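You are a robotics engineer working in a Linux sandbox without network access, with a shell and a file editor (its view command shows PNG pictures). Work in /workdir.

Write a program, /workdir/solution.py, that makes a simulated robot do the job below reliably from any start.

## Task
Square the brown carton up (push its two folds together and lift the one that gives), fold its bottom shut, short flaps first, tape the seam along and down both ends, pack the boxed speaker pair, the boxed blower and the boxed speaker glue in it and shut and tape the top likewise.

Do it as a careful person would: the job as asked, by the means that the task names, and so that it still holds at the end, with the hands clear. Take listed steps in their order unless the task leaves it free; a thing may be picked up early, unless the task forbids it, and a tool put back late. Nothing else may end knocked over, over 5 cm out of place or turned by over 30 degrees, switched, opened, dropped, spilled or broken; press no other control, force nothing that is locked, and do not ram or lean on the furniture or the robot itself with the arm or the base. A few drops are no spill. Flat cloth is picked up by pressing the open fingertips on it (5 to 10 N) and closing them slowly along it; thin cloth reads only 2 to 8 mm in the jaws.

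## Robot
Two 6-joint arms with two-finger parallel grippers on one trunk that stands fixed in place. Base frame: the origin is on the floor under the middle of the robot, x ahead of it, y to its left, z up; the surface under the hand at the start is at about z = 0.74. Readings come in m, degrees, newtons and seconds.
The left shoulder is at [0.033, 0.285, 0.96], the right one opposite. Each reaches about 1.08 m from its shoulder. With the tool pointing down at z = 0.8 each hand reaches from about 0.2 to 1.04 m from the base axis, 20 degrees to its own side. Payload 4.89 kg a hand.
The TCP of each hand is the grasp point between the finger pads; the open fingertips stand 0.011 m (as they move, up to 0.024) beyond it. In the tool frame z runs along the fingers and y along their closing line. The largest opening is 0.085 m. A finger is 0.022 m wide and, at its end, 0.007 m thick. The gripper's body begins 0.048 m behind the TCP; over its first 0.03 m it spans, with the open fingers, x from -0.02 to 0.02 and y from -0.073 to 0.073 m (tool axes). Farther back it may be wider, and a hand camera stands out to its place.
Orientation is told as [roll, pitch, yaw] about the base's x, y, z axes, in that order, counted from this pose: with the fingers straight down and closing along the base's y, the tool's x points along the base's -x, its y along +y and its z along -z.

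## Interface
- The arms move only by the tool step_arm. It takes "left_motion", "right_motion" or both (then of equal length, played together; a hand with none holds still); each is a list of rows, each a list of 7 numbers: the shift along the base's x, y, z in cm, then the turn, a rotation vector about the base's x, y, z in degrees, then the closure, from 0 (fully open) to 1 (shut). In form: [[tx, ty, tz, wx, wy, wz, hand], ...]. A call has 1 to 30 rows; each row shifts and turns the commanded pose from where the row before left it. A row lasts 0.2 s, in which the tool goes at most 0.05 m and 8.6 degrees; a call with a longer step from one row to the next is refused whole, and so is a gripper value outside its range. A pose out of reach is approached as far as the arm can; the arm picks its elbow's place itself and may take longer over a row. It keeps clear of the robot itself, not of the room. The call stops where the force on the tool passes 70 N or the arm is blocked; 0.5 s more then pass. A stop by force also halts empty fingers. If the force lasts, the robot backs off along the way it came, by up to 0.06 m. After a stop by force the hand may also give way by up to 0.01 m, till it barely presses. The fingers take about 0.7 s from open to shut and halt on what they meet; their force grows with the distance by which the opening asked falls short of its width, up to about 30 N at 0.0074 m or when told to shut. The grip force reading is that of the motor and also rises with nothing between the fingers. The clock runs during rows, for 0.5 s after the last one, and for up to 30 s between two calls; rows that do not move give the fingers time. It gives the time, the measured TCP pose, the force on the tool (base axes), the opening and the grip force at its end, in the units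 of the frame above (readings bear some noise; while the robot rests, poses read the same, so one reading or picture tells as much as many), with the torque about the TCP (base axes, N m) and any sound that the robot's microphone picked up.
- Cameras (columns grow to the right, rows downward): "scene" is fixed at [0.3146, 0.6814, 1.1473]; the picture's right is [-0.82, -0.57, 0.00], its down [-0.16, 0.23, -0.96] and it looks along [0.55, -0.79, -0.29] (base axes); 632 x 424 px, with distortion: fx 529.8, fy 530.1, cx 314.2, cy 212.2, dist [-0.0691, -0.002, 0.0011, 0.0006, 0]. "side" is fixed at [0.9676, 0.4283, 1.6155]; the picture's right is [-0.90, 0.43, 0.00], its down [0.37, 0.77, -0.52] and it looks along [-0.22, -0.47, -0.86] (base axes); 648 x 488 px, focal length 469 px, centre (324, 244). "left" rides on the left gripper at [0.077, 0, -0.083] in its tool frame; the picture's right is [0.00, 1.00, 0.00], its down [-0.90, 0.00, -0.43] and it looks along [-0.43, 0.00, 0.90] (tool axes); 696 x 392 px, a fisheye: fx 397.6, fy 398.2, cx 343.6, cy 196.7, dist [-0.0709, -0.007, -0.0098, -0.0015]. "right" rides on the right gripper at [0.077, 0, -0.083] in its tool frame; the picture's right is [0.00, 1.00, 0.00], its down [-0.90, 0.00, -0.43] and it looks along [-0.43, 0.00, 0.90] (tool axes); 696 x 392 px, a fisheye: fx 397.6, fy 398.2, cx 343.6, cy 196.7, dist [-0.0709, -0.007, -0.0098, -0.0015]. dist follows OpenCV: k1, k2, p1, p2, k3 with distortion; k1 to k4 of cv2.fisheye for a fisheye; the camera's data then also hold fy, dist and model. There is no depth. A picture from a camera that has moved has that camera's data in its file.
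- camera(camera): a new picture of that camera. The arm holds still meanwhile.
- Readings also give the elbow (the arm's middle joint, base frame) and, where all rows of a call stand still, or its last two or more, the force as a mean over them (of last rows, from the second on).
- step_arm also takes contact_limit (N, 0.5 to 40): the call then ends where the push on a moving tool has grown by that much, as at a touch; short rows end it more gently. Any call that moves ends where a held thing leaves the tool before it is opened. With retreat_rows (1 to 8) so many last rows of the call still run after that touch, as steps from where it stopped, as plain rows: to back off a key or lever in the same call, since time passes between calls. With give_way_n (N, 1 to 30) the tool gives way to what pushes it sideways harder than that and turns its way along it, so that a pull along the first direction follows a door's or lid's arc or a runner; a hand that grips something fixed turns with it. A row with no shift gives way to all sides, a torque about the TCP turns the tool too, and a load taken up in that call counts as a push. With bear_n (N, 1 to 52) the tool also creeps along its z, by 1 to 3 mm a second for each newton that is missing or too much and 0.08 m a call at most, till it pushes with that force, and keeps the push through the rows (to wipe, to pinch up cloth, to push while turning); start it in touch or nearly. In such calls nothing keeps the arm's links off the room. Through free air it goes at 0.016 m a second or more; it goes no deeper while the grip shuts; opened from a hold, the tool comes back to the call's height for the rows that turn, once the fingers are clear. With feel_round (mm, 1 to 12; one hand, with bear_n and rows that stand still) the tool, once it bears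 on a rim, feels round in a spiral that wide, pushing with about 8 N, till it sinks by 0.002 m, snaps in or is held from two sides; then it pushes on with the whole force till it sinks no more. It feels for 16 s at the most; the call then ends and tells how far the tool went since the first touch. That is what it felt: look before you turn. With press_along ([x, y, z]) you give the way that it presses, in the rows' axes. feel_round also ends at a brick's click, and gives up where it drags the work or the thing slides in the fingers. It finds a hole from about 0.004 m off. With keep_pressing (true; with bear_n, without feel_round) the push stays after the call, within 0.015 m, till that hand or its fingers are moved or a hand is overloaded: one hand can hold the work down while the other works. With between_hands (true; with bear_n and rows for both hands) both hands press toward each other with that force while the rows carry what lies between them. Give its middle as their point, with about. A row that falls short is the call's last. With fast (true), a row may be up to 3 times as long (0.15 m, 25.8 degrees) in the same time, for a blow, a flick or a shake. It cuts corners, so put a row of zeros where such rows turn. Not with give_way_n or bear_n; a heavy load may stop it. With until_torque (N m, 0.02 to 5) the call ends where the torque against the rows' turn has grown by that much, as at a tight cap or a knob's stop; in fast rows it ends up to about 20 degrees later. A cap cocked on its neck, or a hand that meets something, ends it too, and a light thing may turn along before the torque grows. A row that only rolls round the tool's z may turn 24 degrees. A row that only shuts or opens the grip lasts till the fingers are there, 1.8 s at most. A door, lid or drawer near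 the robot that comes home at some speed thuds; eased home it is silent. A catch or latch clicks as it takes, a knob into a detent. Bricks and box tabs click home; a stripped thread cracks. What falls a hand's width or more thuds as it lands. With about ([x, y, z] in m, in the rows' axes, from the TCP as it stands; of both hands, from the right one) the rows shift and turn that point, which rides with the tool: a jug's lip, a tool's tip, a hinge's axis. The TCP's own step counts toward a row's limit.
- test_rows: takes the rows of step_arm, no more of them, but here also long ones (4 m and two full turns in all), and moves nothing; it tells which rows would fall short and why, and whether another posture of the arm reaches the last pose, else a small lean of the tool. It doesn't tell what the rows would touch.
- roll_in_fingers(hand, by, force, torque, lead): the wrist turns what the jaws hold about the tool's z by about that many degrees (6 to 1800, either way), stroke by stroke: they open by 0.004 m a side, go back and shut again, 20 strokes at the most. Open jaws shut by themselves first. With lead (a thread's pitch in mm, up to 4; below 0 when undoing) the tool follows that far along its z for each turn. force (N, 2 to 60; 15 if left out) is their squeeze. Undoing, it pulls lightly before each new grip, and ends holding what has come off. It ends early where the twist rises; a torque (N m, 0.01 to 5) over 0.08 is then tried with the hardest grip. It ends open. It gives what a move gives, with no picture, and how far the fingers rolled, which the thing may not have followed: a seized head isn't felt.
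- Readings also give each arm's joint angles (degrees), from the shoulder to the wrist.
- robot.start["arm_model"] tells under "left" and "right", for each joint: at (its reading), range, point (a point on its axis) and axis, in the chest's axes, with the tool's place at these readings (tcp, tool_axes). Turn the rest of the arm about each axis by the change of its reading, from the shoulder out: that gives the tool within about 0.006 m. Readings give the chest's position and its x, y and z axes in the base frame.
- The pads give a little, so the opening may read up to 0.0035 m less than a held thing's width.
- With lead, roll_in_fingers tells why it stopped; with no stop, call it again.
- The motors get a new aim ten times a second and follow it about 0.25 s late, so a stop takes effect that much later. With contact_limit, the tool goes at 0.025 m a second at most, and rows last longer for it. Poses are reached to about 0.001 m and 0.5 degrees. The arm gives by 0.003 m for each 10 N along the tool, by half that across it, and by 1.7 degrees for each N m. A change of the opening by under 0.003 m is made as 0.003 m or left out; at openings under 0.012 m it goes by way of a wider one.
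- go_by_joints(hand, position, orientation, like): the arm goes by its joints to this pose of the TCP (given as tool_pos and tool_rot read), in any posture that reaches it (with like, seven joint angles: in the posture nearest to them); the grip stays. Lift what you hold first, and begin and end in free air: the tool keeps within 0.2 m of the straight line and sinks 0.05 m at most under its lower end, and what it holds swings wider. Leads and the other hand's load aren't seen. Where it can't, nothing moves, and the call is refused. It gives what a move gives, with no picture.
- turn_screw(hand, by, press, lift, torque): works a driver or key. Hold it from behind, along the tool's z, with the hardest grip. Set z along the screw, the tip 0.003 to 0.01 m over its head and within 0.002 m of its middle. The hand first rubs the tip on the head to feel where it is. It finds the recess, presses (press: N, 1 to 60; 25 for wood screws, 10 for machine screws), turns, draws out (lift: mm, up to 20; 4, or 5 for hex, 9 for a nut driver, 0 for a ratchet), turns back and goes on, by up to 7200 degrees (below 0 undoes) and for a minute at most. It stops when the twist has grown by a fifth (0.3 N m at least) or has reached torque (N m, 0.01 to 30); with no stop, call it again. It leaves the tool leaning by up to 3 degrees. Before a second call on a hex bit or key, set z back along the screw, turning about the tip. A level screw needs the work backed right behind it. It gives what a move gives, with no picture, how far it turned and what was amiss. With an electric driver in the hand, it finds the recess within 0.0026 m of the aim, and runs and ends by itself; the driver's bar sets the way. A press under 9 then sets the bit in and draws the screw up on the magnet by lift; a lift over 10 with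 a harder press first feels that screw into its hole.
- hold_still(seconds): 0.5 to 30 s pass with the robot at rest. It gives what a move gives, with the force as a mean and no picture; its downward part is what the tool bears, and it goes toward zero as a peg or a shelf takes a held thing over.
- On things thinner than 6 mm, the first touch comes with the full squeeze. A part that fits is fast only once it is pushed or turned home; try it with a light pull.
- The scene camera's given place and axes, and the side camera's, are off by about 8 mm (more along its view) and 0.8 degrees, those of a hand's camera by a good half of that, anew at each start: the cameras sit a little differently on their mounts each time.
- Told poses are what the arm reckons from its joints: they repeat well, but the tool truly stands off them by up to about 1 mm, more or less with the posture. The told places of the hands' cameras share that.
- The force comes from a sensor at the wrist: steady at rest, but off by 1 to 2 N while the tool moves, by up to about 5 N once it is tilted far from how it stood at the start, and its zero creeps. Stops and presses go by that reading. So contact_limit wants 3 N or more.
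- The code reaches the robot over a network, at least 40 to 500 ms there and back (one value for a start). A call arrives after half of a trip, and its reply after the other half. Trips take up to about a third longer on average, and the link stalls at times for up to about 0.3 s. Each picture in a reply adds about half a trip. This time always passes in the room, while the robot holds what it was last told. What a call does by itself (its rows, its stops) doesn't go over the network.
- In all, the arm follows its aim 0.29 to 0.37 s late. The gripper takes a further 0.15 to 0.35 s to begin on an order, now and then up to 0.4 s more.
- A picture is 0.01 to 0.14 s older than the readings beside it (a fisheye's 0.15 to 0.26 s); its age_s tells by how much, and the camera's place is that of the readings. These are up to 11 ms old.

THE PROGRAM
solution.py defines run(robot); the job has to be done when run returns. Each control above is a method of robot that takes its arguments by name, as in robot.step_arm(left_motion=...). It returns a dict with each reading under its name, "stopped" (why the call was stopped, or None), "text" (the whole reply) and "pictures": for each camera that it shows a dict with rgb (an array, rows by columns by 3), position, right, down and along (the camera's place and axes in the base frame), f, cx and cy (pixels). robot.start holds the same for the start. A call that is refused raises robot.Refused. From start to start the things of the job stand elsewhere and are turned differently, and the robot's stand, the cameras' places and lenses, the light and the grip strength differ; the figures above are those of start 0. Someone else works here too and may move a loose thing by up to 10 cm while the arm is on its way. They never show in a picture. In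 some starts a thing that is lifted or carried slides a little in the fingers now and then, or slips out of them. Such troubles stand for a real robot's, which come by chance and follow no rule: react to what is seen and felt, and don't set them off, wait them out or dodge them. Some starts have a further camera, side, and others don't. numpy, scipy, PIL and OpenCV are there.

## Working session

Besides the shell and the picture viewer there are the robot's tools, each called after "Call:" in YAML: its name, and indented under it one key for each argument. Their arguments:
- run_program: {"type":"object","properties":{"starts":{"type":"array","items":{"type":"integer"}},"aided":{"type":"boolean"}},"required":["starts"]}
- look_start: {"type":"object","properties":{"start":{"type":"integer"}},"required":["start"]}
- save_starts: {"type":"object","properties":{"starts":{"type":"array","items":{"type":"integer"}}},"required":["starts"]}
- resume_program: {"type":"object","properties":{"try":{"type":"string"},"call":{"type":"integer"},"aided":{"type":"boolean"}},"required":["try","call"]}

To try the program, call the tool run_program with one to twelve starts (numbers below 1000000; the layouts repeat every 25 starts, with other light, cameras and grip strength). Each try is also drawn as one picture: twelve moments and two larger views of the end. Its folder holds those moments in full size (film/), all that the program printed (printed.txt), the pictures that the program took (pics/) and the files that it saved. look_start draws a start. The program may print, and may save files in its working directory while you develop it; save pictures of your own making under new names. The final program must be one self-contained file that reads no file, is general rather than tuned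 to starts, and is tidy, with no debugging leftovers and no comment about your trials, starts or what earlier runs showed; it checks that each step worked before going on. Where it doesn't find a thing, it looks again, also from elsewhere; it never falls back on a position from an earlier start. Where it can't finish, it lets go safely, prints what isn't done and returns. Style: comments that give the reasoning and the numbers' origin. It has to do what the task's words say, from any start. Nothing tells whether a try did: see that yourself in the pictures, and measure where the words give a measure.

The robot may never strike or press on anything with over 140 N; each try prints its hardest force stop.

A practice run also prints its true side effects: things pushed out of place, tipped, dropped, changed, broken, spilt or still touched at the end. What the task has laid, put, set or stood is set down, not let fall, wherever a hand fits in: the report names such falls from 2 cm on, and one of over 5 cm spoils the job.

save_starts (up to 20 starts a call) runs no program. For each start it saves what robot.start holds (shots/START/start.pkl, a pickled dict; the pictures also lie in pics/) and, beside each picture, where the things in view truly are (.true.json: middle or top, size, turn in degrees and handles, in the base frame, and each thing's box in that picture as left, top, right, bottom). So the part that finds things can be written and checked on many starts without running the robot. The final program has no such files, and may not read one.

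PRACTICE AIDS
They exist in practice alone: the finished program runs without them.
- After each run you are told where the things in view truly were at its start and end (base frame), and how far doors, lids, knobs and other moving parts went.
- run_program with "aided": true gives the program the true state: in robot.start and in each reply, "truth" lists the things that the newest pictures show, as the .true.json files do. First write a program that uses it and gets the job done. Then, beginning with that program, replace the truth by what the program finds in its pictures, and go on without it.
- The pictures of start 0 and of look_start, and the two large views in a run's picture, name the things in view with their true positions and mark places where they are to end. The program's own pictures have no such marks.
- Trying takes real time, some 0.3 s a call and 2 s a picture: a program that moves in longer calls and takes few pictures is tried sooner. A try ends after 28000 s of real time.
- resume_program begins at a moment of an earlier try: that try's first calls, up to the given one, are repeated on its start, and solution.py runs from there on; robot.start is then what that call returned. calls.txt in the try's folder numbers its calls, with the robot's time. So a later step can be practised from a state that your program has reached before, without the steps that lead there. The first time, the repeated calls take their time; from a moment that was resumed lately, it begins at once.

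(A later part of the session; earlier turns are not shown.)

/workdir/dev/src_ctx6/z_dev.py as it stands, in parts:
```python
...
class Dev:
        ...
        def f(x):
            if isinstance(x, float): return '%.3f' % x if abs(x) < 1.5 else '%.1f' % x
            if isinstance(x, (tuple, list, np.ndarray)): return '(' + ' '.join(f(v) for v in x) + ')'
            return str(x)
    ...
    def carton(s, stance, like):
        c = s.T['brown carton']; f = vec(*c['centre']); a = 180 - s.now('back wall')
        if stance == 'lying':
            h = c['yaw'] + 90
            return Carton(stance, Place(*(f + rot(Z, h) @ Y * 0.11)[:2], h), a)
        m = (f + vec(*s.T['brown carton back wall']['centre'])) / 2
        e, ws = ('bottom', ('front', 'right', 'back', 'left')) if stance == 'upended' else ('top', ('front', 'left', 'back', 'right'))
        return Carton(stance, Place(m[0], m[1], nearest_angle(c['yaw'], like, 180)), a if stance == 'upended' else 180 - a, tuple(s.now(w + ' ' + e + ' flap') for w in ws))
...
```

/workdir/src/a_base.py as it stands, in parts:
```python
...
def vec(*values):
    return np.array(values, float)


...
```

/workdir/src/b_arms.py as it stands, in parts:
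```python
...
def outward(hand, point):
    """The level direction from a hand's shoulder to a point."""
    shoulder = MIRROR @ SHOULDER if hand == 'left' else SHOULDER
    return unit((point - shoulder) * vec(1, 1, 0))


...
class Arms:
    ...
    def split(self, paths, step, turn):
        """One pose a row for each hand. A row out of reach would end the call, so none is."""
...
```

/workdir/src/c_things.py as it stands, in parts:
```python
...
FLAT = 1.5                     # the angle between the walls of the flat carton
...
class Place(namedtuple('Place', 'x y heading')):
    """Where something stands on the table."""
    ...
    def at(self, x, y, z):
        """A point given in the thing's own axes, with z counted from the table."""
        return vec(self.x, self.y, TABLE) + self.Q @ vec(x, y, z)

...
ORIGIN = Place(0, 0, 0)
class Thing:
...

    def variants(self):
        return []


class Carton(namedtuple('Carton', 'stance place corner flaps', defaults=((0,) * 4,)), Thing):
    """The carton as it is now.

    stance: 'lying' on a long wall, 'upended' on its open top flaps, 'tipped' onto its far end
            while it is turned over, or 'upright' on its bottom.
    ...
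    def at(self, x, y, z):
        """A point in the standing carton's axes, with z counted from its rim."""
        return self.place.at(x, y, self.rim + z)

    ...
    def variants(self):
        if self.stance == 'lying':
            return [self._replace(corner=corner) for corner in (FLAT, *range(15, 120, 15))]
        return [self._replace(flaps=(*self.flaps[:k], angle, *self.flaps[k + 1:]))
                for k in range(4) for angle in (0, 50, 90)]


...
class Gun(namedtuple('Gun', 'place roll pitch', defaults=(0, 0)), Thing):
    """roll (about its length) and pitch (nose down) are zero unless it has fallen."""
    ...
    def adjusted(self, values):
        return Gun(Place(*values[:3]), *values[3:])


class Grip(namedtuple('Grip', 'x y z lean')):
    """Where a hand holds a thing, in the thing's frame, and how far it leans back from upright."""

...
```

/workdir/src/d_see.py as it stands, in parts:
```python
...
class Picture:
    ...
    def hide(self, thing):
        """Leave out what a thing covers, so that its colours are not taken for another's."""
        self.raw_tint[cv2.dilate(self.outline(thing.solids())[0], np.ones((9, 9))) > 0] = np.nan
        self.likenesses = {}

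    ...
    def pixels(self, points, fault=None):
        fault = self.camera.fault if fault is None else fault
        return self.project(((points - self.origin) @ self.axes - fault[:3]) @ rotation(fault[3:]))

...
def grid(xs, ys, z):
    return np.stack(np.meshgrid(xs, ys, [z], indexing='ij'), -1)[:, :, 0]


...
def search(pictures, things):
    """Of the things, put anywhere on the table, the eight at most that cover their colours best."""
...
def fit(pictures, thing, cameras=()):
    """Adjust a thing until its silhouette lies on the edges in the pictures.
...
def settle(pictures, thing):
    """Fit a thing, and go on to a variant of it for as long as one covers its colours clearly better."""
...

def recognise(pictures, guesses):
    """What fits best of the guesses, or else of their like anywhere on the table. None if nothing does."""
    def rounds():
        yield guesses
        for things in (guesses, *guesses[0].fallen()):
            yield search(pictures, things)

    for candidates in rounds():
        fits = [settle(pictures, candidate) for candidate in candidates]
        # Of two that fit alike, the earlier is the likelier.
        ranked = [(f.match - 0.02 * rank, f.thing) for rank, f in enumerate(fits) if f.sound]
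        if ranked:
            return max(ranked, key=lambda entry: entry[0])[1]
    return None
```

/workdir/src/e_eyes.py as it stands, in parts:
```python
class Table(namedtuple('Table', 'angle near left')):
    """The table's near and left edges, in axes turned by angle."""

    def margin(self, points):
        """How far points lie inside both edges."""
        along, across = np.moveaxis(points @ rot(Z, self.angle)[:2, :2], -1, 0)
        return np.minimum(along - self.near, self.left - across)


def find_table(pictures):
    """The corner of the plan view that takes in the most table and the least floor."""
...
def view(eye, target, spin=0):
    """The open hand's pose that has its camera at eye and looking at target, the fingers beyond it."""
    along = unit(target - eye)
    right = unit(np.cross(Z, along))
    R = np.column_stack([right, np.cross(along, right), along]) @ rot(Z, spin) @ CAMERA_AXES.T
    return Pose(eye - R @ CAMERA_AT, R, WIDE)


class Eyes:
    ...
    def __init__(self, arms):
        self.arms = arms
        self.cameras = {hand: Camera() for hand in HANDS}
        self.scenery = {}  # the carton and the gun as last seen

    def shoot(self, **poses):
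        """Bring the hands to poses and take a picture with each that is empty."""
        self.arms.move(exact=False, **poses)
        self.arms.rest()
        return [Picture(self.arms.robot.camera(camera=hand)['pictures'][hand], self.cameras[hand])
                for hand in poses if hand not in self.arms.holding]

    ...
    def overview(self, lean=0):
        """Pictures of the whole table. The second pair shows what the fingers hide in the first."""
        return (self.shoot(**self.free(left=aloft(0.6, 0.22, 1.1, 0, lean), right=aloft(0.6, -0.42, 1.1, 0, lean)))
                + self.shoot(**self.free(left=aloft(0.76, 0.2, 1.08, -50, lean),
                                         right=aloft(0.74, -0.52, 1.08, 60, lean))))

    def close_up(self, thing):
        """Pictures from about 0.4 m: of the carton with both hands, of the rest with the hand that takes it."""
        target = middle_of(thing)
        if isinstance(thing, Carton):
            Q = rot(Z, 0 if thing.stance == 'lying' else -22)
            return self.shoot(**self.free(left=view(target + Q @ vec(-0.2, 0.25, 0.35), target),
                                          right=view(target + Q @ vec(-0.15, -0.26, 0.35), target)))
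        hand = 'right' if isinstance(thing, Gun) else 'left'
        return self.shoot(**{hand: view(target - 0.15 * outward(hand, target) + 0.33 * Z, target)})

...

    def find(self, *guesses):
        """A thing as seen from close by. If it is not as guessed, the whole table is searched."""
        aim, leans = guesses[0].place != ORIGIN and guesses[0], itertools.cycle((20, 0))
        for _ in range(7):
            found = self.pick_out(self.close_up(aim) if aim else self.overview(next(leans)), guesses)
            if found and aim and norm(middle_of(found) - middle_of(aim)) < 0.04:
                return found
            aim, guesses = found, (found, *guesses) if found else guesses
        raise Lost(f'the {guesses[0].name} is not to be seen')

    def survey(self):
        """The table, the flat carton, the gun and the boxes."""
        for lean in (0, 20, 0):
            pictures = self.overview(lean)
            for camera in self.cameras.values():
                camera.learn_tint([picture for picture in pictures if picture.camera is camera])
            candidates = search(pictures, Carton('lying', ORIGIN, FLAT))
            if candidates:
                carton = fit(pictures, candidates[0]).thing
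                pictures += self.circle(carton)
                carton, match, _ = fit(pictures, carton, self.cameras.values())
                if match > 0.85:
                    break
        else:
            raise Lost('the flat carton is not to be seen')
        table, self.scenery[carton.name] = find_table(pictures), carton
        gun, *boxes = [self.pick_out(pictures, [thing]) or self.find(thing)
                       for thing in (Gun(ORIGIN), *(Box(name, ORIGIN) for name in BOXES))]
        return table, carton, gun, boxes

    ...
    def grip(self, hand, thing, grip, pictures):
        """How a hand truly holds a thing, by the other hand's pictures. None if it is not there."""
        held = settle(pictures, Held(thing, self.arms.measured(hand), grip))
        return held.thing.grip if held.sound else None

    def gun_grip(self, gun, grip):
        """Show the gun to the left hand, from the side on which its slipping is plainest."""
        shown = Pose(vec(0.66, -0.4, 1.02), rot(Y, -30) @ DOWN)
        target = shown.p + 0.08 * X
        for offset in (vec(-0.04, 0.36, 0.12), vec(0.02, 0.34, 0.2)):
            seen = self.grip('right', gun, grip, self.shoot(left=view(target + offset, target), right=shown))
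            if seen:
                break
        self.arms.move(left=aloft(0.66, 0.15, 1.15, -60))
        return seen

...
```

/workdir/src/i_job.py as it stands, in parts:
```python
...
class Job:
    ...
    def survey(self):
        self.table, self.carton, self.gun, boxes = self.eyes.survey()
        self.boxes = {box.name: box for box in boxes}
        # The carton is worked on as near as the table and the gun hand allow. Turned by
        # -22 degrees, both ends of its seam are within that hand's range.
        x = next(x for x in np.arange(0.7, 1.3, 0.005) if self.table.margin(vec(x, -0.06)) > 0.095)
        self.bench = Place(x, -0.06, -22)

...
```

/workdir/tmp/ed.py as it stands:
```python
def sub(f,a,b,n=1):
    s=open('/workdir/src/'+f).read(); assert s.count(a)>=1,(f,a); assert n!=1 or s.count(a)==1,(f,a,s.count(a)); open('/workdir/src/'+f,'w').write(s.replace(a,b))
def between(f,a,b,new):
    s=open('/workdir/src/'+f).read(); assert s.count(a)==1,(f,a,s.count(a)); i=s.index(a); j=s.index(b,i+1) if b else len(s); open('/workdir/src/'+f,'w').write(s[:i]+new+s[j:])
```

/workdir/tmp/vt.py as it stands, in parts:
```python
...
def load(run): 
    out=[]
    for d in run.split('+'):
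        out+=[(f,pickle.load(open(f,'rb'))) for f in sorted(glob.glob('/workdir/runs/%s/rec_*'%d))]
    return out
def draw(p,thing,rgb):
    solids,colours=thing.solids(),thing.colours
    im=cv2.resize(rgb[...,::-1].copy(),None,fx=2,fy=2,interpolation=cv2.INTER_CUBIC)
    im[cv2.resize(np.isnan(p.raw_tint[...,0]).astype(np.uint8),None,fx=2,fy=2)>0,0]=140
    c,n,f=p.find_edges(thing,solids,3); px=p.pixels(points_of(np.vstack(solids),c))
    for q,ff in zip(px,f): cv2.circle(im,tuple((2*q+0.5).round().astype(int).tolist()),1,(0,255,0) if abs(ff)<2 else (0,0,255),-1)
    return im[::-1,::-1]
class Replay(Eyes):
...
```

```bash
cd /workdir; cat src/h_plan.py; cat src/i_job.py; cat src/z_dev.py; cat src/build.py; cat tmp/t7.py; cat tmp/vt.py; cat tmp/ed.py
```

```text
# ---------------------------------------------------------------------------------------------
# Making room: the boxes go to the left, where they are out of the way and can be picked up
# ---------------------------------------------------------------------------------------------

def outline(heading, size):
    """Points around a rectangle about the origin, 25 mm apart at most."""
    corners = [vec(sx * size[0], sy * size[1], 0) / 2 for sx, sy in ((1, 1), (-1, 1), (-1, -1), (1, -1))]
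    points = [np.linspace(a, b, math.ceil(norm(b - a) / 0.025), endpoint=False)
              for a, b in zip(corners, corners[1:] + corners[:1])]
    return (np.vstack(points) @ rot(Z, heading).T)[:, :2]


def distance_to(points, place, size):
    """How far points lie outside a rectangle (below zero: inside)."""
    over = np.abs((points - place[:2]) @ place.Q[:2, :2]) - np.asarray(size[:2]) / 2
    return norm(np.maximum(over, 0)) + np.minimum(over.max(-1), 0)


def footprint(carton):
    """The rectangle that the carton takes up when it is flat, or when it stands."""
    if carton.stance == 'lying':
        return carton.place.moved(-(LENGTH + WIDTH) / 2 * carton.Q @ Y), (HEIGHT + 2 * FLAP, LENGTH + WIDTH)
    return carton.place, (LENGTH + 2 * BOARD, WIDTH + 2 * BOARD)


def shortfall(wanted, value):
    return np.maximum(0, wanted - value)


def plan_room(boxes, table, carton):
    """Where the boxes should lie, as they are turned now; those that lie well stay."""
    grid = np.stack(np.meshgrid(np.arange(0.5, 1.05, 0.01), np.arange(0.1, 0.5, 0.01)), -1).reshape(-1, 2)
    spots, shapes, costs = {}, {}, {}
    for name, place in boxes.items():
        spots[name] = np.vstack([place[:2], grid])
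        shapes[name] = spots[name][:, None] + outline(place.heading, BOXES[name])
        way = norm(spots[name] - place[:2])
        # An upright hand reaches 0.88 m from its shoulder.
        costs[name] = (20 * shortfall(0.025, table.margin(shapes[name]).min(1))
                       + 8 * shortfall(norm(spots[name] - (MIRROR @ SHOULDER)[:2]), 0.88)
                       + 0.05 * way + 0.08 * (way > 0))
        gap = distance_to(shapes[name], *footprint(carton)).min(1)
        if carton.stance == 'lying':
            # The hands will work up to y = 0.15 beside the carton.
            costs[name] += 10 * shortfall(0.05, gap) + 10 * shortfall(0.15, shapes[name][..., 1].min(1))
        else:
            # The open hand stands out 50 mm beyond a box that it takes, and its camera 75 mm.
            costs[name] += 10 * shortfall(0.08, gap)

    def cost_among(name, others):
        # A finger needs 20 mm between two boxes; ask for more, as sliding is not exact.
        return costs[name] + sum(6 * shortfall(0.035, distance_to(shapes[name], place, BOXES[other]).min(1))
                                 for other, place in others.items() if other != name)

    best, chance = (np.inf, boxes), np.random.default_rng(0)
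    for attempt in range(12):
        picks = {name: 0 if attempt == 0 else chance.choice(np.argsort(costs[name])[:150]) for name in boxes}
        for name in list(chance.permutation(list(boxes))) * 3:
            plan = {n: Place(*spots[n][picks[n]], boxes[n].heading) for n in boxes}
            picks[name] = cost_among(name, plan).argmin()
        plan = {n: Place(*spots[n][picks[n]], boxes[n].heading) for n in boxes}
        total = sum(costs[n][picks[n]] + cost_among(n, plan)[picks[n]] for n in boxes)
        best = min(best, (total, plan), key=lambda entry: entry[0])
    return best[1]


def next_slide(boxes, plan, carton):
    """The box that can go to its planned place most freely, and the legs of its way."""
    options = []
    for name, place in boxes.items():
        x, y = vec(*plan[name][:2]) - place[:2]
        if math.hypot(x, y) < 0.001:
            continue
        others = [footprint(carton)] + [(boxes[other], BOXES[other]) for other in boxes if other != name]
        for bend in ((x / 2, y / 2), (0, y), (x, 0), (x / 2, y), (x, y / 2)):
            way = np.vstack([np.linspace((0, 0), bend, 12), np.linspace(bend, (x, y), 12)])
            swept = place[:2] + way[:, None] + outline(place.heading, BOXES[name])
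            rub = sum(shortfall(0.01, distance_to(swept, *other).min(1)).sum() for other in others)
            legs = [vec(*bend, 0), vec(x - bend[0], y - bend[1], 0)]
            options.append((rub + 0.01 * sum(map(norm, legs)), name, legs))
    return min(options, key=lambda option: option[0])[1:] if options else None


# ---------------------------------------------------------------------------------------------
# The job. Every step looks, acts and looks again, until a look shows that it is done.
# ---------------------------------------------------------------------------------------------

TRIES = 4


def short_flaps_in(carton):
    return min(carton.flaps[FAR], carton.flaps[NEAR]) > 30


def long_flaps_in(carton):
    return min(carton.flaps[LEFT], carton.flaps[RIGHT]) > 30


class Job:
    def __init__(self, robot):
        self.arms = Arms(robot)
        self.eyes = Eyes(self.arms)
        self.table = self.bench = self.carton = self.gun = None
        self.boxes = {}  # those still on the table, by name

    def steps(self):
        return [('look the table over', self.survey),
                ('make room', self.make_room),
                ('square the carton up', self.square),
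                ('stand it on its head', self.upend),
                ("fold the bottom's short flaps", self.fold_short),
                ("fold the bottom's long flaps", self.fold_long),
                ('tape the bottom', self.tape),
                ('turn the carton over', self.turn_over),
                ('pack the boxes', self.pack),
                ("fold the top's short flaps", self.fold_short),
                ("fold the top's long flaps", self.fold_long),
                ('tape the top', self.tape)]

    def attempt(self, action, *arguments):
        """Do something; after trouble, get the hands clear. Tells whether it went through."""
        try:
            action(*arguments)
            return True
        except Trouble as trouble:
            print(f'Trouble: {trouble}')
            self.arms.withdraw()
            return False

    def look(self):
        self.carton = self.eyes.find(self.carton)

    def work(self, action, **outcome):
        """Act on the carton, and see whether it has the outcome, is as it was, or is in between."""
        guesses = [self.carton._replace(**outcome), self.carton]
        went_through = self.attempt(action, self.arms, self.carton)
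        self.carton = self.eyes.find(*guesses if went_through else reversed(guesses))
        return went_through

    def until(self, done):
        """Count tries for as long as the carton is not as wanted."""
        for count in itertools.count():
            if done(self.carton):
                return
            if count == TRIES:
                raise Lost('the carton does not do as it should')
            yield count

    def survey(self):
        self.table, self.carton, self.gun, boxes = self.eyes.survey()
        self.boxes = {box.name: box for box in boxes}
        # The carton is worked on as near as the table and the gun hand allow. Turned by
        # -22 degrees, both ends of its seam are within that hand's range.
        x = next(x for x in np.arange(0.7, 1.3, 0.005) if self.table.margin(vec(x, -0.06)) > 0.095)
        self.bench = Place(x, -0.06, -22)

    def make_room(self):
        """Slide the boxes until each lies where it is out of the way and can be picked up."""
        for slides_left in range(2 * TRIES, -1, -1):
            self.boxes = {name: self.eyes.find(box) for name, box in self.boxes.items()}
            places = {name: box.place for name, box in self.boxes.items()}
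            move = next_slide(places, plan_room(places, self.table, self.carton), self.carton)
            if not move or not slides_left:
                return
            name, legs = move
            top = places[name].at(0, 0, BOXES[name][2])
            cramped = self.carton.stance != 'lying' and distance_to(top[:2], *footprint(self.carton)) < 0.1
            if self.attempt(slide, self.arms, 'left', top, legs, self.carton.at(0, 0, 0) if cramped else None):
                self.boxes[name] = Box(name, places[name].moved(sum(legs)))

    def square(self):
        gun = np.vstack(self.gun.solids())[:, :2]
        goal = Place(self.bench.x, max(-0.05, gun[:, 1].max() + 0.055 + LENGTH + WIDTH), 0)

        def is_handy(carton):
            """Whether the fingers can get at both folds."""
            folds = {'left': 0.01, 'right': -LENGTH - WIDTH - 0.01}
            return distance_to(gun, *footprint(carton)).min() > 0.045 and all(
                span(hand, fold_finger(carton.place, hand, y, 0.05)) < STRETCH - 0.005 for hand, y in folds.items())

        self.look()
        for _ in self.until(lambda carton: carton.corner > 20):
            for _ in self.until(is_handy):
                # Drawn by its middle, it slides without turning.
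                middle = vec(0, -(LENGTH + WIDTH) / 2, 0.008)
                top, way = self.carton.place.at(*middle), goal.at(*middle) - self.carton.place.at(*middle)
                self.work(lambda arms, _: slide(arms, 'right', top, [way]), place=self.carton.place.moved(way))
            self.work(lambda arms, carton: open_up(arms, carton.place, goal), place=goal, corner=41)
        for _ in self.until(lambda carton: carton.corner > 76):
            self.work(lambda arms, carton: overbend(arms, carton, 137), corner=82)

    def upend(self):
        goal = self.bench._replace(heading=10)
        upended = Carton('upended', goal._replace(heading=goal.heading - 90), 90)
        for _ in self.until(lambda carton: carton.stance == 'upended'):
            self.work(lambda arms, carton: quarter_turn(arms, carton, goal, upended.waist, 0.17), **upended._asdict())
        self.bring_to_bench()

    def bring_to_bench(self):
        for _ in self.until(lambda carton: carton.place.is_near(self.bench, 0.025, 8)):
            self.work(lambda arms, carton: swivel(arms, carton, self.bench), place=self.bench)

    def fold_short(self):
        for _ in self.until(short_flaps_in):
            self.work(bend_short_flaps, flaps=(0, 50, 0, 50))

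    def fold_long(self):
        for _ in self.until(long_flaps_in):
            # The outline does not show how far the near flap lies in; the long flaps will tell.
            if self.work(crease_near_flap, flaps=(*self.carton.flaps[:NEAR], 90)):
                self.work(fold_long_flaps, flaps=(51, 88, 51, 90))

    def tape(self):
        for _ in range(TRIES):
            self.gun = home = self.eyes.find(self.gun)
            self.attempt(self.run_tape)
            self.return_gun(home)
            self.carton = self.eyes.find(self.carton._replace(flaps=(90,) * 4), self.carton)
            bare = self.eyes.bare_parts(self.carton)
            if not bare:
                return
            print('No tape yet on ' + ' and '.join(bare))
        raise Lost('the tape does not go on')

    def run_tape(self):
        take_gun(self.arms, self.gun)
        grip = self.eyes.gun_grip(self.gun, GUN_GRIP)
        if not grip:
            raise Trouble('the gun is not to be seen in the hand')
        self.look()
        tape_seam(self.arms, self.carton, grip)

    def return_gun(self, home):
        """Lay the gun where it was, wherever it may have got to."""
        def lay_down():
            if 'right' not in self.arms.holding:
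                take_gun(self.arms, self.gun)
            put_back(self.arms, 'right', (self.eyes.gun_grip(self.gun, GUN_GRIP) or GUN_GRIP).on(home.place))
            self.gun = home

        for _ in range(TRIES):
            if 'right' not in self.arms.holding:
                self.gun = self.eyes.find(self.gun)
                if self.gun.place.is_near(home.place, 0.03, 15):
                    return
            self.attempt(lay_down)
        raise Lost('the gun does not get back to its place')

    def turn_over(self):
        tipped = self.carton._replace(stance='tipped', place=self.bench._replace(heading=-10))
        for _ in self.until(lambda carton: carton.stance != 'upended'):
            self.work(lambda arms, carton: quarter_turn(arms, carton, tipped.place, tipped.waist, 0.18), **tipped._asdict())
        upright = Carton('upright', self.bench, 180 - self.carton.corner)
        for _ in self.until(lambda carton: carton.stance == 'upright'):
            self.work(lambda arms, carton: quarter_turn(arms, carton, self.bench, upright.waist, 0.15), **upright._asdict())
        self.bring_to_bench()

    def pack(self):
        for name in sorted(self.boxes, key=list(BOXES).index):
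            for _ in range(TRIES):
                self.make_room()
                box = self.boxes[name]
                heading = nearest_angle(box.place.heading, self.bench.heading, box.period)
                self.attempt(self.stow, Box(name, box.place._replace(heading=heading)))
                self.empty_hands()
                self.look()
                if self.eyes.is_inside(self.carton, box):
                    del self.boxes[name]
                    break
            else:
                raise Lost(f'the {name} does not go in')
        self.look()

    def empty_hands(self):
        for hand, pose in list(self.arms.holding.items()):
            self.attempt(put_back, self.arms, hand, pose)

    def stow(self, box):
        """Pick a box up, carry it over the raised flaps and set it down in its berth."""
        berth, carton, planned = BERTHS[box.name], self.carton, box_grip(box)
        place = carton.place.moved(berth.x * carton.Q @ X)
        clear = carton.rim + FLAP + 0.018
        pick_box(self.arms, box)
        carry(self.arms, 'left', raised(planned.on(place), clear))
        grip = self.eyes.box_grip(box, planned)
        if not grip or norm(vec(*grip[:3]) - planned[:3]) > 0.01 or abs(grip.lean - planned.lean) > 10:
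            raise Trouble(f'the {box.name} has slipped in the fingers')
        set_down(self.arms, 'left', raised(planned.on(place), berth.floor), berth.floor + 0.004, 0.012)
        self.arms.move(left=raised(planned.on(place), clear + 0.01), step=0.025)


def run(robot):
    job = Job(robot)
    steps = job.steps()
    try:
        while steps:
            # Each step starts from what was last seen, so one that was broken off can be taken up again.
            if not any(job.attempt(steps[0][1]) for _ in range(2)):
                raise Lost('the arms are hindered')
            steps.pop(0)
    except (Lost, Trouble, robot.Refused) as reason:
        print(f'Stopped, as {reason}. Not done: ' + '; '.join(name for name, _ in steps))
        with contextlib.suppress(Trouble, robot.Refused):
            job.arms.withdraw()
            job.empty_hands()
import pickle, io, base64, sys, traceback
class Dev:
    """wraps the robot: counts calls, keeps the truth, saves pictures and states"""
    def __init__(s, robot, calls=0):
        s.r = robot; s.start = robot.start; s.calls = calls; s.T = {}; s.n = 0; s.shots = {}; s.take(robot.start); s.clock = 0
    def take(s, rep):
        for t in rep.get('truth') or []: s.T[t['name']] = t
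        s.clock = rep.get('clock', getattr(s, 'clock', 0))
        return rep
    def __getattr__(s, name):
        def call(**kw):
            s.calls += 1; rep = s.take(getattr(s.r, name)(**kw))
            if name == 'camera': s.shots[kw['camera']] = rep['pictures'][kw['camera']]
            if name == 'step_arm':
                f = sys._getframe(1); names = []
                while f and len(names) < 2:
                    if f.f_code.co_name not in ('play', 'move', 'both', 'one', 'shift', 'set_opening'): names.append('%s:%d' % (f.f_code.co_name, f.f_lineno))
                    f = f.f_back
                hs = [h for h in HANDS if h + '_motion' in kw]
                with open('trace.txt', 'a') as o:
                    o.write('%d %s %s %s %s %s\n' % (s.calls, '<'.join(names), ' '.join('%s p%s F%s w%.3f' % (h[0].upper(), np.round(rep[h + '_tool_pos'], 3).tolist(), np.round(rep[h + '_wrist_force']).astype(int).tolist(), rep[h + '_width']) for h in hs).replace(', ', ',') + ''.join(' o%s' % np.round(rep[h + '_wrist_force']).astype(int).tolist() for h in HANDS if h not in hs and norm(vec(*rep[h + '_wrist_force'])) > 3).replace(', ', ','), s.brief(), (rep['stopped'] or '')[:60], ' '.join(re.findall(r'heard: .*', rep['text']))))
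            return rep
        return call
    def now(s, n): return s.T.get('brown carton ' + n, {}).get('now', -1)
    def brief(s):
        c = s.T.get('brown carton')
        if not c: return ''
        return 'C%s y%.0f t%.0f a%.0f b%s t%s' % (str(c['centre']).replace(' ', ''), c['yaw'], c['tilt'], 180 - s.now('back wall'), *['/'.join('%.0f' % s.now(w + ' ' + e + ' flap') for w in ws) for e, ws in (('bottom', ('front', 'right', 'back', 'left')), ('top', ('front', 'left', 'back', 'right')))])
    def say(s, *a):
        def f(x):
            if isinstance(x, float): return '%.3f' % x if abs(x) < 1.5 else '%.1f' % x
            if isinstance(x, (tuple, list, np.ndarray)): return '(' + ' '.join(f(v) for v in x) + ')'
            return str(x)
        print('[%d]' % s.calls, *[f(x) for x in a])
    def record(s, tag, pics, poses):
        pickle.dump(dict(tag=tag, pics=pics, poses=poses, truth=s.T), open('rec_%04d_%s.pkl' % (s.calls, tag), 'wb'))
    def carton(s, stance, like):
        c = s.T['brown carton']; f = vec(*c['centre']); a = 180 - s.now('back wall')
        if stance == 'lying':
            h = c['yaw'] + 90
            return Carton(stance, Place(*(f + rot(Z, h) @ Y * 0.11)[:2], h), a)
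        m = (f + vec(*s.T['brown carton back wall']['centre'])) / 2
        e, ws = ('bottom', ('front', 'right', 'back', 'left')) if stance == 'upended' else ('top', ('front', 'left', 'back', 'right'))
        return Carton(stance, Place(m[0], m[1], nearest_angle(c['yaw'], like, 180)), a if stance == 'upended' else 180 - a, tuple(s.now(w + ' ' + e + ' flap') for w in ws))
    def place(s, n): return Place(*s.T[n]['centre'][:2], s.T[n]['yaw'])
    def boxes(s, names): return {n: s.place('boxed ' + n) for n in names}
    def gun(s): return s.place('red tape gun')
    def grip(s, p, R):
        g = s.T['red tape gun']; v = R[:, 1]
        d = vec(*g['centre']) - vec(*g['handles'][0]); u = unit(d - v * (d @ v))
        G = np.column_stack([u, v, np.cross(u, v)]); pl = G.T @ (p - vec(*g['centre'])); Rl = G.T @ R
        return Grip(pl[0], pl[1], pl[2] + 0.029, bearing((-Rl[2, 2], Rl[0, 2])))
    def judge(s, t):
        try:
            if isinstance(t, Carton):
                if t.stance == 'tipped': return ''
                tr = s.carton(t.stance, t.place.heading); p = tr.place; extra = [] if abs(tr.corner - t.corner) < 2.5 and (t.stance == 'lying' or all(abs(a - b) < 15 for a, b in zip(tr.flaps[:3], t.flaps))) else ['STATE', tr.corner, tr.flaps]
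            else: p = s.gun() if isinstance(t, Gun) else s.place('boxed ' + t.name); extra = []
        except KeyError: return ''
        e = vec(t.place.x - p.x, t.place.y - p.y, nearest_angle(t.place.heading - p.heading, 0, t.period)) * (1e3, 1e3, 1)
        return ['OFF', e, *extra] if norm(e[:2]) > 3.5 or abs(e[2]) > 2.5 or extra else ''
def hook():
    shoot, find, survey, grip, attempt, bare = Eyes.shoot, Eyes.find, Eyes.survey, Eyes.grip, Job.attempt, Eyes.bare_parts
    def shoot2(self, **poses):
        DEV.shots = {}; out = shoot(self, **poses)
        if RECORD: DEV.record(sys._getframe(1).f_code.co_name, DEV.shots, {h: tuple(self.arms.measured(h)) for h in HANDS})
        return out
    def find2(self, *guesses):
        n = DEV.calls; t = find(self, *guesses); j = DEV.judge(t); g = guesses[0]
        moved = norm(vec(*t.place[:2]) - g.place[:2]) > 0.02 or abs(nearest_angle(t.place.heading - g.place.heading, 0, t.period)) > 10
        if j or moved or DEV.calls - n > 5: DEV.say('find', t.name, t, 'calls', DEV.calls - n, *(['GUESS', g.place] if moved else []), *j)
        return t
    def survey2(self):
        table, c, g, bs = out = survey(self)
        DEV.say('table', table, 'C', c.place, 'G', g.place, *[x for t in (c, g, *bs) if DEV.judge(t) for x in (t.name, *DEV.judge(t))])
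        return out
    def grip2(self, hand, thing, g, pictures):
        out = grip(self, hand, thing, g, pictures)
        if not out or norm(vec(*out[:3]) - g[:3]) > 0.004 or abs(out.lean - g.lean) > 4:
            DEV.say('grip', thing.name, out, 'was', g, *(['true', DEV.grip(*self.arms.measured(hand)[:2])] if hand == 'right' and 'red tape gun' in DEV.T else []))
        return out
    def attempt2(self, action, *a):
        def act(*a):
            try: action(*a)
            except Trouble as e:
                DEV.say('at', *['%s:%d' % (f.name, f.lineno) for f in traceback.extract_tb(e.__traceback__)][1:4], DEV.brief()); raise
        return attempt(self, act, *a)
    Eyes.shoot, Eyes.find, Eyes.survey, Eyes.grip, Job.attempt = shoot2, find2, survey2, grip2, attempt2
RECORD = True
class P(pickle.Pickler):
    def persistent_id(s, o):
        if isinstance(o, Dev): return 'DEV'
        if isinstance(o, type) and globals().get(o.__name__) is o and o.__module__ == __name__: return o.__name__
class U(pickle.Unpickler):
    def persistent_load(s, n): return globals()[n]
def run(robot):
    global DEV
    DEV = Dev(robot, FROM_CALL); hook(); marks = []
    if STATE: job, T = U(io.BytesIO(base64.b64decode(STATE))).load(); DEV.T = {**T, **DEV.T}
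    else: job = Job(DEV)
    for i, (name, step) in enumerate(job.steps()):
        if i < FIRST: continue
        with open('state_%02d_%d.pkl' % (i, DEV.calls), 'wb') as o: P(o).dump((job, DEV.T))
        if i >= LAST: break
        marks.append('%d@%d' % (i, DEV.calls))
        try: step()
        except (Trouble, Lost) as e:
            DEV.say('FAILED', e, ['%s:%d' % (f.name, f.lineno) for f in traceback.extract_tb(e.__traceback__)][1:]); break
    else: marks.append('DONE')
    DEV.say(*marks, 't=%.0f' % DEV.clock, DEV.brief())
"""build.py [try step] [-last N]: writes ../solution.py (dev build)"""
import sys,glob,base64,re,os,json
a=sys.argv[1:]; last=99
if '-last' in a: i=a.index('-last'); last=int(a[i+1]); del a[i:i+2]
os.chdir(os.path.dirname(os.path.abspath(__file__)))
src=''.join(open(f).read() for f in sorted(glob.glob('[a-y]_*.py')))
state,first,call='',0,0
if a:
    d=glob.glob('../runs/%03d_*'%int(a[0]))[0]; first=int(a[1]); f=glob.glob(d+'/state_%02d_*.pkl'%first)[0]
    call=int(re.search(r'_(\d+)\.pkl',f).group(1)); state=base64.b64encode(open(f,'rb').read()).decode()
    print('resume',os.path.basename(d),call)
src+='\n\n'+open('z_dev.py').read()+f'FIRST, LAST, FROM_CALL = {first}, {last}, {call}\nSTATE = {state!r}\n'
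open('../solution.py','w').write(src); compile(src,'s','exec')
from vt import *
import sys
for run,ks in (('052_start34',(217,221)),('052_start39',(379,383)),('052_start40',(243,247))):
    recs=load(run); E=Replay(recs); E.survey()
    idx=[k for k,(f,r) in enumerate(recs) if int(f.split('rec_')[1][:4]) in ks]
    P=[];rgb=[]
    for k in idx: E.k=k; P+=E.shoot(); rgb+=E.rgb
    c=E.T.carton('upended',-22)
    for p in P: p.hide(c)
    t=time.time(); cands=search(P,[Gun(ORIGIN,*r) for r in Gun.RESTS]); g=E.T.T['red tape gun']; print(run,'%.0fs'%(time.time()-t),g['handles'],g['tilt'])
    for cand in cands[:6]:
        F=settle(P,cand); print('  ',cand.roll,cand.pitch,'->',vec(*F.thing.place,F.thing.roll,F.thing.pitch).round(2),'%.2f'%F.match,F.points,'ov %.0f'%overlap(P,F.thing),F.thing.at(HANDLE).round(3))
from lib import *
import pickle,time
exec(open('/workdir/src/z_dev.py').read().split('class P(')[0])
class Tr(Dev):
    def __init__(s,T): s.T=T
def load(run): 
    out=[]
    for d in run.split('+'):
        out+=[(f,pickle.load(open(f,'rb'))) for f in sorted(glob.glob('/workdir/runs/%s/rec_*'%d))]
    return out
def draw(p,thing,rgb):
    solids,colours=thing.solids(),thing.colours
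    im=cv2.resize(rgb[...,::-1].copy(),None,fx=2,fy=2,interpolation=cv2.INTER_CUBIC)
    im[cv2.resize(np.isnan(p.raw_tint[...,0]).astype(np.uint8),None,fx=2,fy=2)>0,0]=140
    c,n,f=p.find_edges(thing,solids,3); px=p.pixels(points_of(np.vstack(solids),c))
    for q,ff in zip(px,f): cv2.circle(im,tuple((2*q+0.5).round().astype(int).tolist()),1,(0,255,0) if abs(ff)<2 else (0,0,255),-1)
    return im[::-1,::-1]
class Replay(Eyes):
    def __init__(s,recs): Eyes.__init__(s,None); s.recs=list(recs); s.k=0
    def free(s,**p): return p
    def shoot(s,**p):
        r=s.recs[s.k][1]; s.k+=1; s.rgb=[d['rgb'] for d in r['pics'].values()]; s.T=Tr(r['truth'])
        return [Picture(d,s.cameras[h]) for h,d in r['pics'].items()]
def sub(f,a,b,n=1):
    s=open('/workdir/src/'+f).read(); assert s.count(a)>=1,(f,a); assert n!=1 or s.count(a)==1,(f,a,s.count(a)); open('/workdir/src/'+f,'w').write(s.replace(a,b))
def between(f,a,b,new):
    s=open('/workdir/src/'+f).read(); assert s.count(a)==1,(f,a,s.count(a)); i=s.index(a); j=s.index(b,i+1) if b else len(s); open('/workdir/src/'+f,'w').write(s[:i]+new+s[j:])
```

```bash
cd /workdir; cp -r src dev/src_ctx7; cat > tmp/e1.py <<'EOF'
from ed import *
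sub('c_things.py','''    def variants(self):
        return []

''','''    def variants(self):
        return []

    def fallen(self):
        """Lists of the ways in which it may lie after a fall, the likelier first."""
        return []

''')
sub('c_things.py','''        return Gun(Place(*values[:3]), *values[3:])
''','''        return Gun(Place(*values[:3]), *values[3:])

    def fallen(self):
        return [[Gun(ORIGIN, *angles) for angles in ways] for ways in (self.RESTS, self.PROPPED)]
''')
between('d_see.py','def recognise(','class Table(','''def recognise(pictures, guesses, fallen=()):
    """What fits best of the guesses, or else of their like anywhere on the table. None if nothing does."""
    searches = (search(pictures, things) for things in fallen or [guesses])
    for candidates in itertools.chain([[guess for guess in guesses if guess.place != ORIGIN]], searches):
        fits = [settle(pictures, candidate) for candidate in candidates]
        # Of two that fit alike, the earlier is the likelier.
        ranked = [(f.match - 0.02 * rank, f.thing) for rank, f in enumerate(fits) if f.sound]
        if ranked:
            return max(ranked, key=lambda entry: entry[0])[1]
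    return None


''')
between('e_eyes.py',"        hand = 'right' if isinstance(thing, Gun)","    def find(",'''        if isinstance(thing, Box):
            return self.shoot(left=view(target - 0.15 * outward('left', target) + 0.33 * Z, target))
        pictures = self.shoot(right=view(target - 0.15 * outward('right', target) + 0.35 * Z, target))
        if not thing.is_flat or target[1] > -0.4:
            # It has fallen, and may lie at any slant or behind the carton.
            pictures += self.shoot(right=view(target + vec(-0.04, -0.22, 0.33), target))
        return pictures

    def pick_out(self, pictures, guesses, fallen=()):
        # Tape, card in shade and the blower's box are too much alike to be told by colour.
        name = guesses[0].name
        for other in self.scenery.values():
            if name in ('tape gun', 'blower') and other.name != name:
                for picture in pictures:
                    picture.hide(other)
        found = recognise(pictures, guesses, fallen)
        if isinstance(found, Gun) or isinstance(found, Carton) and found.stance != 'lying':
            self.scenery[name] = found
        return found

''')
sub('e_eyes.py',"self.overview(next(leans)), guesses)","self.overview(next(leans)), guesses, guesses[0].fallen())")
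sub('e_eyes.py',"search(pictures, Carton('lying', ORIGIN, FLAT))","search(pictures, [Carton('lying', ORIGIN, FLAT)])")
sub('e_eyes.py',"        table, self.scenery[carton.name] = find_table(pictures), carton\n","        table = find_table(pictures)\n")
sub('e_eyes.py',"# the carton and the gun as last seen","# the standing carton and the gun, as last seen")
sub('e_eyes.py',"def gun_grip(self, gun, grip):","def gun_grip(self, grip):")
sub('e_eyes.py',"seen = self.grip('right', gun, grip, self.shoot(","seen = self.grip('right', Gun(ORIGIN), grip, self.shoot(")
EOF
cd tmp; python e1.py; cat lib.py; cat t1.py; cd ..; diff <(sed -n '/^def recognise/,/^class Table/p' dev/src_ctx6/d_see.py) /dev/null; ls runs | tail -30; nproc
```

```text
import glob,os
_s=''.join(open(f).read() for f in sorted(glob.glob('/workdir/src/[a-y]_*.py')))
exec(compile(_s,'lib_all','exec'))
open('/workdir/tmp/lib_all','w').write(_s)
np.set_printoptions(precision=4,suppress=True,linewidth=160)
from vt import *
import sys
for run in sys.argv[1:]:
    E=Replay(load(run)); t=time.time()
    table,c,g,bs=E.survey(); T=E.T
    def err(a,b,per): return '%.1f %.1f %.1f'%((a[0]-b[0])*1e3,(a[1]-b[1])*1e3,nearest_angle(a[2]-b[2],0,per))
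    print(run,'%.1fs'%(time.time()-t),table,'| C',err(c.place,T.carton('lying',0).place,360),'| G',err(g.place,T.gun(),360),*['| '+err(b.place,T.place('boxed '+b.name),b.period) for b in bs])
1,10d0
< def recognise(pictures, guesses):
<     """What fits best of the guesses, or else of their like anywhere on the table. None if nothing does."""
<     fits = [settle(pictures, guess) for guess in guesses]
<     if not any(f.sound for f in fits):
<         fits = [settle(pictures, candidate) for guess in guesses for candidate in search(pictures, guess)]
<     # Of two that fit alike, the earlier is the likelier.
<     ranked = [(f.match - 0.02 * rank, f.thing) for rank, f in enumerate(fits) if f.sound]
<     return max(ranked, key=lambda entry: entry[0])[1] if ranked else None
< 
< 
048_start12
048_start3
048_start7
049_start0
049_start3
049_start7
050_start3
050_start7
051_start0
051_start1
051_start10
051_start12
051_start13
051_start20
051_start4
051_start6
052_start27
052_start30
052_start33
052_start34
052_start36
052_start39
052_start40
052_start41
052_start42
052_start43
052_start44
052_start47
053_start34
054_start34
2Traceback (most recent call last):
  File "/workdir/tmp/e1.py", line 19, in <module>
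    between('d_see.py','def recognise(','class Table(','''def recognise(pictures, guesses, fallen=()):
    ~~~~~~~^^^^^^^^^^^^^^^^^^^^^^^^^^^^^^^^^^^^^^^^^^^^^^^^^^^^^^^^^^^^^^^^^^^^^^^^^^^^^^^^^^^^^^^^^^^
        """What fits best of the guesses, or else of their like anywhere on the table. None if nothing does."""
        ^^^^^^^^^^^^^^^^^^^^^^^^^^^^^^^^^^^^^^^^^^^^^^^^^^^^^^^^^^^^^^^^^^^^^^^^^^^^^^^^^^^^^^^^^^^^^^^^^^^^^^^
    ...<9 lines>...
    
    
    ''')
    ^^^^
  File "/workdir/tmp/ed.py", line 4, in between
    s=open('/workdir/src/'+f).read(); assert s.count(a)==1,(f,a,s.count(a)); i=s.index(a); j=s.index(b,i+1) if b else len(s); open('/workdir/src/'+f,'w').write(s[:i]+new+s[j:])
                                                                                             ~~~~~~~^^^^^^^
ValueError: substring not found
```

```bash
cd /workdir/tmp; python - <<'EOF'
s=open('e1.py').read()
i=s.index("between('d_see.py'")
s="from ed import *\n"+s[i:].replace("'def recognise(','class Table('","'def recognise(',None")
open('e1.py','w').write(s)
EOF
python e1.py; python t1.py 052_start27 052_start33 052_start41; python t7.py
```

```text
052_start27 11.2s Table(angle=0, near=np.float64(0.6500000000000017), left=np.float64(0.39000000000000146)) | C 2.4 0.4 -0.3 | G 2.9 0.7 0.8 | 0.4 0.6 -0.6 | -0.1 0.7 -0.2 | -0.3 1.6 -0.1
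052_start33 10.3s Table(angle=0, near=np.float64(0.6400000000000017), left=np.float64(0.49000000000000155)) | C -0.0 -1.4 -0.4 | G -1.1 -0.2 0.0 | -1.4 -1.8 0.6 | -0.2 -1.6 0.4 | -0.8 -1.2 -0.6
052_start41 10.1s Table(angle=0, near=np.float64(0.6400000000000017), left=np.float64(0.4400000000000015)) | C -0.9 -1.4 0.0 | G -1.5 -0.1 0.9 | -2.8 -2.0 -0.1 | -2.2 -2.1 1.5 | -2.2 -1.9 1.0
052_start34 5s [[0.966, -0.258, 0.761]] 176
   0 0 -> [ 0.87 -0.39 71.81 -0.   -0.  ] 0.33 80 ov -635 [ 0.863 -0.482  0.769]
   0 0 -> [   0.9    -0.33 -136.69   -0.     -0.  ] 0.42 91 ov 1246 [ 0.951 -0.253  0.769]
   180 -4 -> [   0.9    -0.33 -120.24  180.54   -4.64] 0.61 132 ov 1864 [ 0.961 -0.263  0.762]
   -90 50 -> [  0.74   0.17   4.01 -91.25  46.43] 0.27 37 ov -572 [0.691 0.198 0.901]
   -90 -21 -> [   0.86   -0.31 -135.57 -102.03  -20.88] 0.35 73 ov 1026 [ 0.943 -0.272  0.777]
   -90 -21 -> [  0.73   0.16  14.03 -87.02 -21.21] 0.30 42 ov -2956 [0.638 0.166 0.774]
052_start39 6s [[0.766, -0.553, 0.758]] 90
   90 -7 -> [ 0.85 -0.51 11.96 91.43 -6.73] 0.77 174 ov 9923 [ 0.77  -0.552  0.759]
   -90 50 -> [  0.88  -0.56  21.33 -81.36  50.94] 0.68 124 ov 6142 [ 0.832 -0.55   0.911]
   -90 -21 -> [  0.86  -0.56  10.98 -88.38 -22.5 ] 0.65 147 ov 9100 [ 0.765 -0.552  0.775]
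   90 -7 -> [   0.93   -0.55 -167.73   88.88   -7.27] 0.48 105 ov 4982 [ 1.003 -0.502  0.759]
   90 -7 -> [ 0.85 -0.51 11.98 91.43 -6.75] 0.77 173 ov 9902 [ 0.77  -0.552  0.759]
   -90 -21 -> [  0.92  -0.49 192.53 -91.15 -23.03] 0.46 100 ov 5031 [ 1.007 -0.502  0.775]
052_start40 4s [[0.903, 0.01, 0.769]] 0
   0 0 -> [   0.89   -0.09 -105.07    0.     -0.  ] 0.90 169 ov 8617 [0.9   0.003 0.769]
   180 -4 -> [  0.9   -0.09 -88.9  180.17  -0.77] 0.63 121 ov 6908 [ 0.915 -0.     0.768]
   90 -7 -> [   0.9    -0.12 -107.88   82.2    -5.25] 0.48 74 ov 5297 [ 0.894 -0.03   0.767]
   -90 -21 -> [   0.84   -0.11 -107.62  -84.24  -18.62] 0.37 53 ov 5016 [ 0.89  -0.035  0.781]
   0 0 -> [ 0.87 -0.15 33.09 -0.   -0.  ] 0.65 107 ov 5103 [ 0.803 -0.213  0.769]
   180 -4 -> [  0.85  -0.12   0.45 180.56  -0.6 ] 0.87 93 ov 5961 [ 0.768 -0.1    0.769]
```

```bash
cd /workdir/tmp; cat > t8.py <<'EOF'
from vt import *
ims=[]
for run,ks,g in (('052_start34',(217,221),Gun(Place(0.9,-0.33,-120),180,-4)),('052_start39',(379,383),Gun(Place(0.85,-0.51,12),90,-7))):
    recs=load(run); E=Replay(recs); E.survey()
    idx=[k for k,(f,r) in enumerate(recs) if int(f.split('rec_')[1][:4]) in ks]
    P=[];rgb=[]
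    for k in idx: E.k=k; P+=E.shoot(); rgb+=E.rgb
    c=E.T.carton('upended',-22)
    for p in P: p.hide(c)
    F=fit(P,g); row=[]
    for p,r in zip(P,rgb):
        u,v=p.pixels(F.thing.at(vec(0,0,0.03))); im=draw(p,F.thing,r)
        u,v=int(2*(696-u)),int(2*(392-v)); im=cv2.copyMakeBorder(im,400,400,400,400,0)
        if 0<u<1392 and 0<v<784: row.append(im[v+200:v+600,u+200:u+600])
    ims.append(np.hstack((row+[np.zeros((400,400,3),np.uint8)]*3)[:3]))
cv2.imwrite('o.png',np.vstack(ims))
EOF
python t8.py
```

```text
(no output)
```

View /workdir/tmp/o.png

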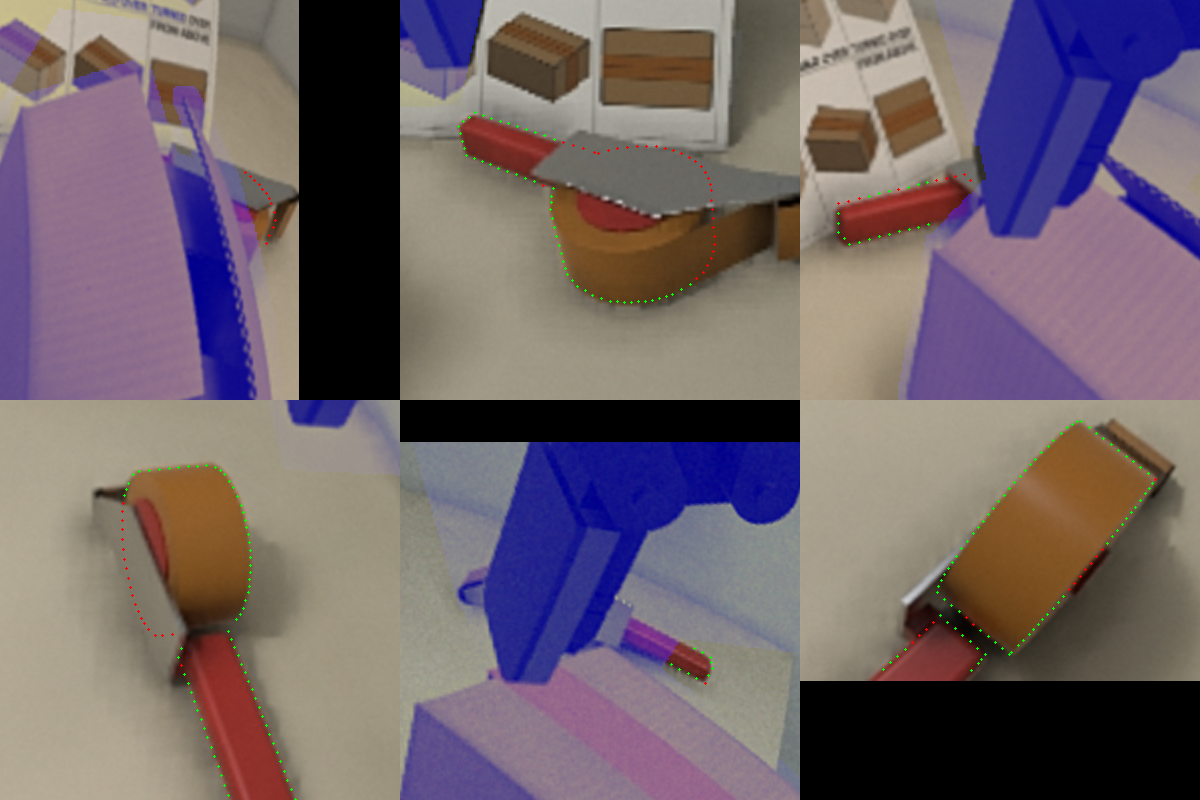

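```bash
cd /workdir/tmp; cat > t9.py <<'EOF'
from vt import *
recs=load('052_start34'); E=Replay(recs); E.survey()
idx=[k for k,(f,r) in enumerate(recs) if int(f.split('rec_')[1][:4]) in (217,221)]
P=[];rgb=[]
for k in idx: E.k=k; P+=E.shoot(); rgb+=E.rgb
c=E.T.carton('upended',-22)
for p in P: p.hide(c)
g=fit(P,Gun(Place(0.9,-0.33,-120),180,-4)).thing
pts=grid(np.arange(-0.18,0.2,0.0005),np.arange(-0.1,0.1,0.0005),0.0)
p,r=P[1],rgb[1]
im=cv2.remap(r[...,::-1].copy(),p.pixels(g.at(pts)).astype(np.float32),None,cv2.INTER_CUBIC)
im=np.ascontiguousarray(im.transpose(1,0,2))
for x in np.arange(-0.15,0.2,0.05): cv2.line(im,(int((x+0.18)/0.0005),0),(int((x+0.18)/0.0005),400),(255,255,0),1); cv2.putText(im,'%.2f'%x,(int((x+0.18)/0.0005),12),0,0.4,(0,0,0))
for y in (-0.05,0,0.05): cv2.line(im,(0,int((y+0.1)/0.0005)),(760,int((y+0.1)/0.0005)),(255,255,0),1); cv2.putText(im,'%.2f'%y,(0,int((y+0.1)/0.0005)),0,0.4,(0,0,0))
cv2.imwrite('o.png',im)
EOF
python t9.py
```

```text
(no output)
```

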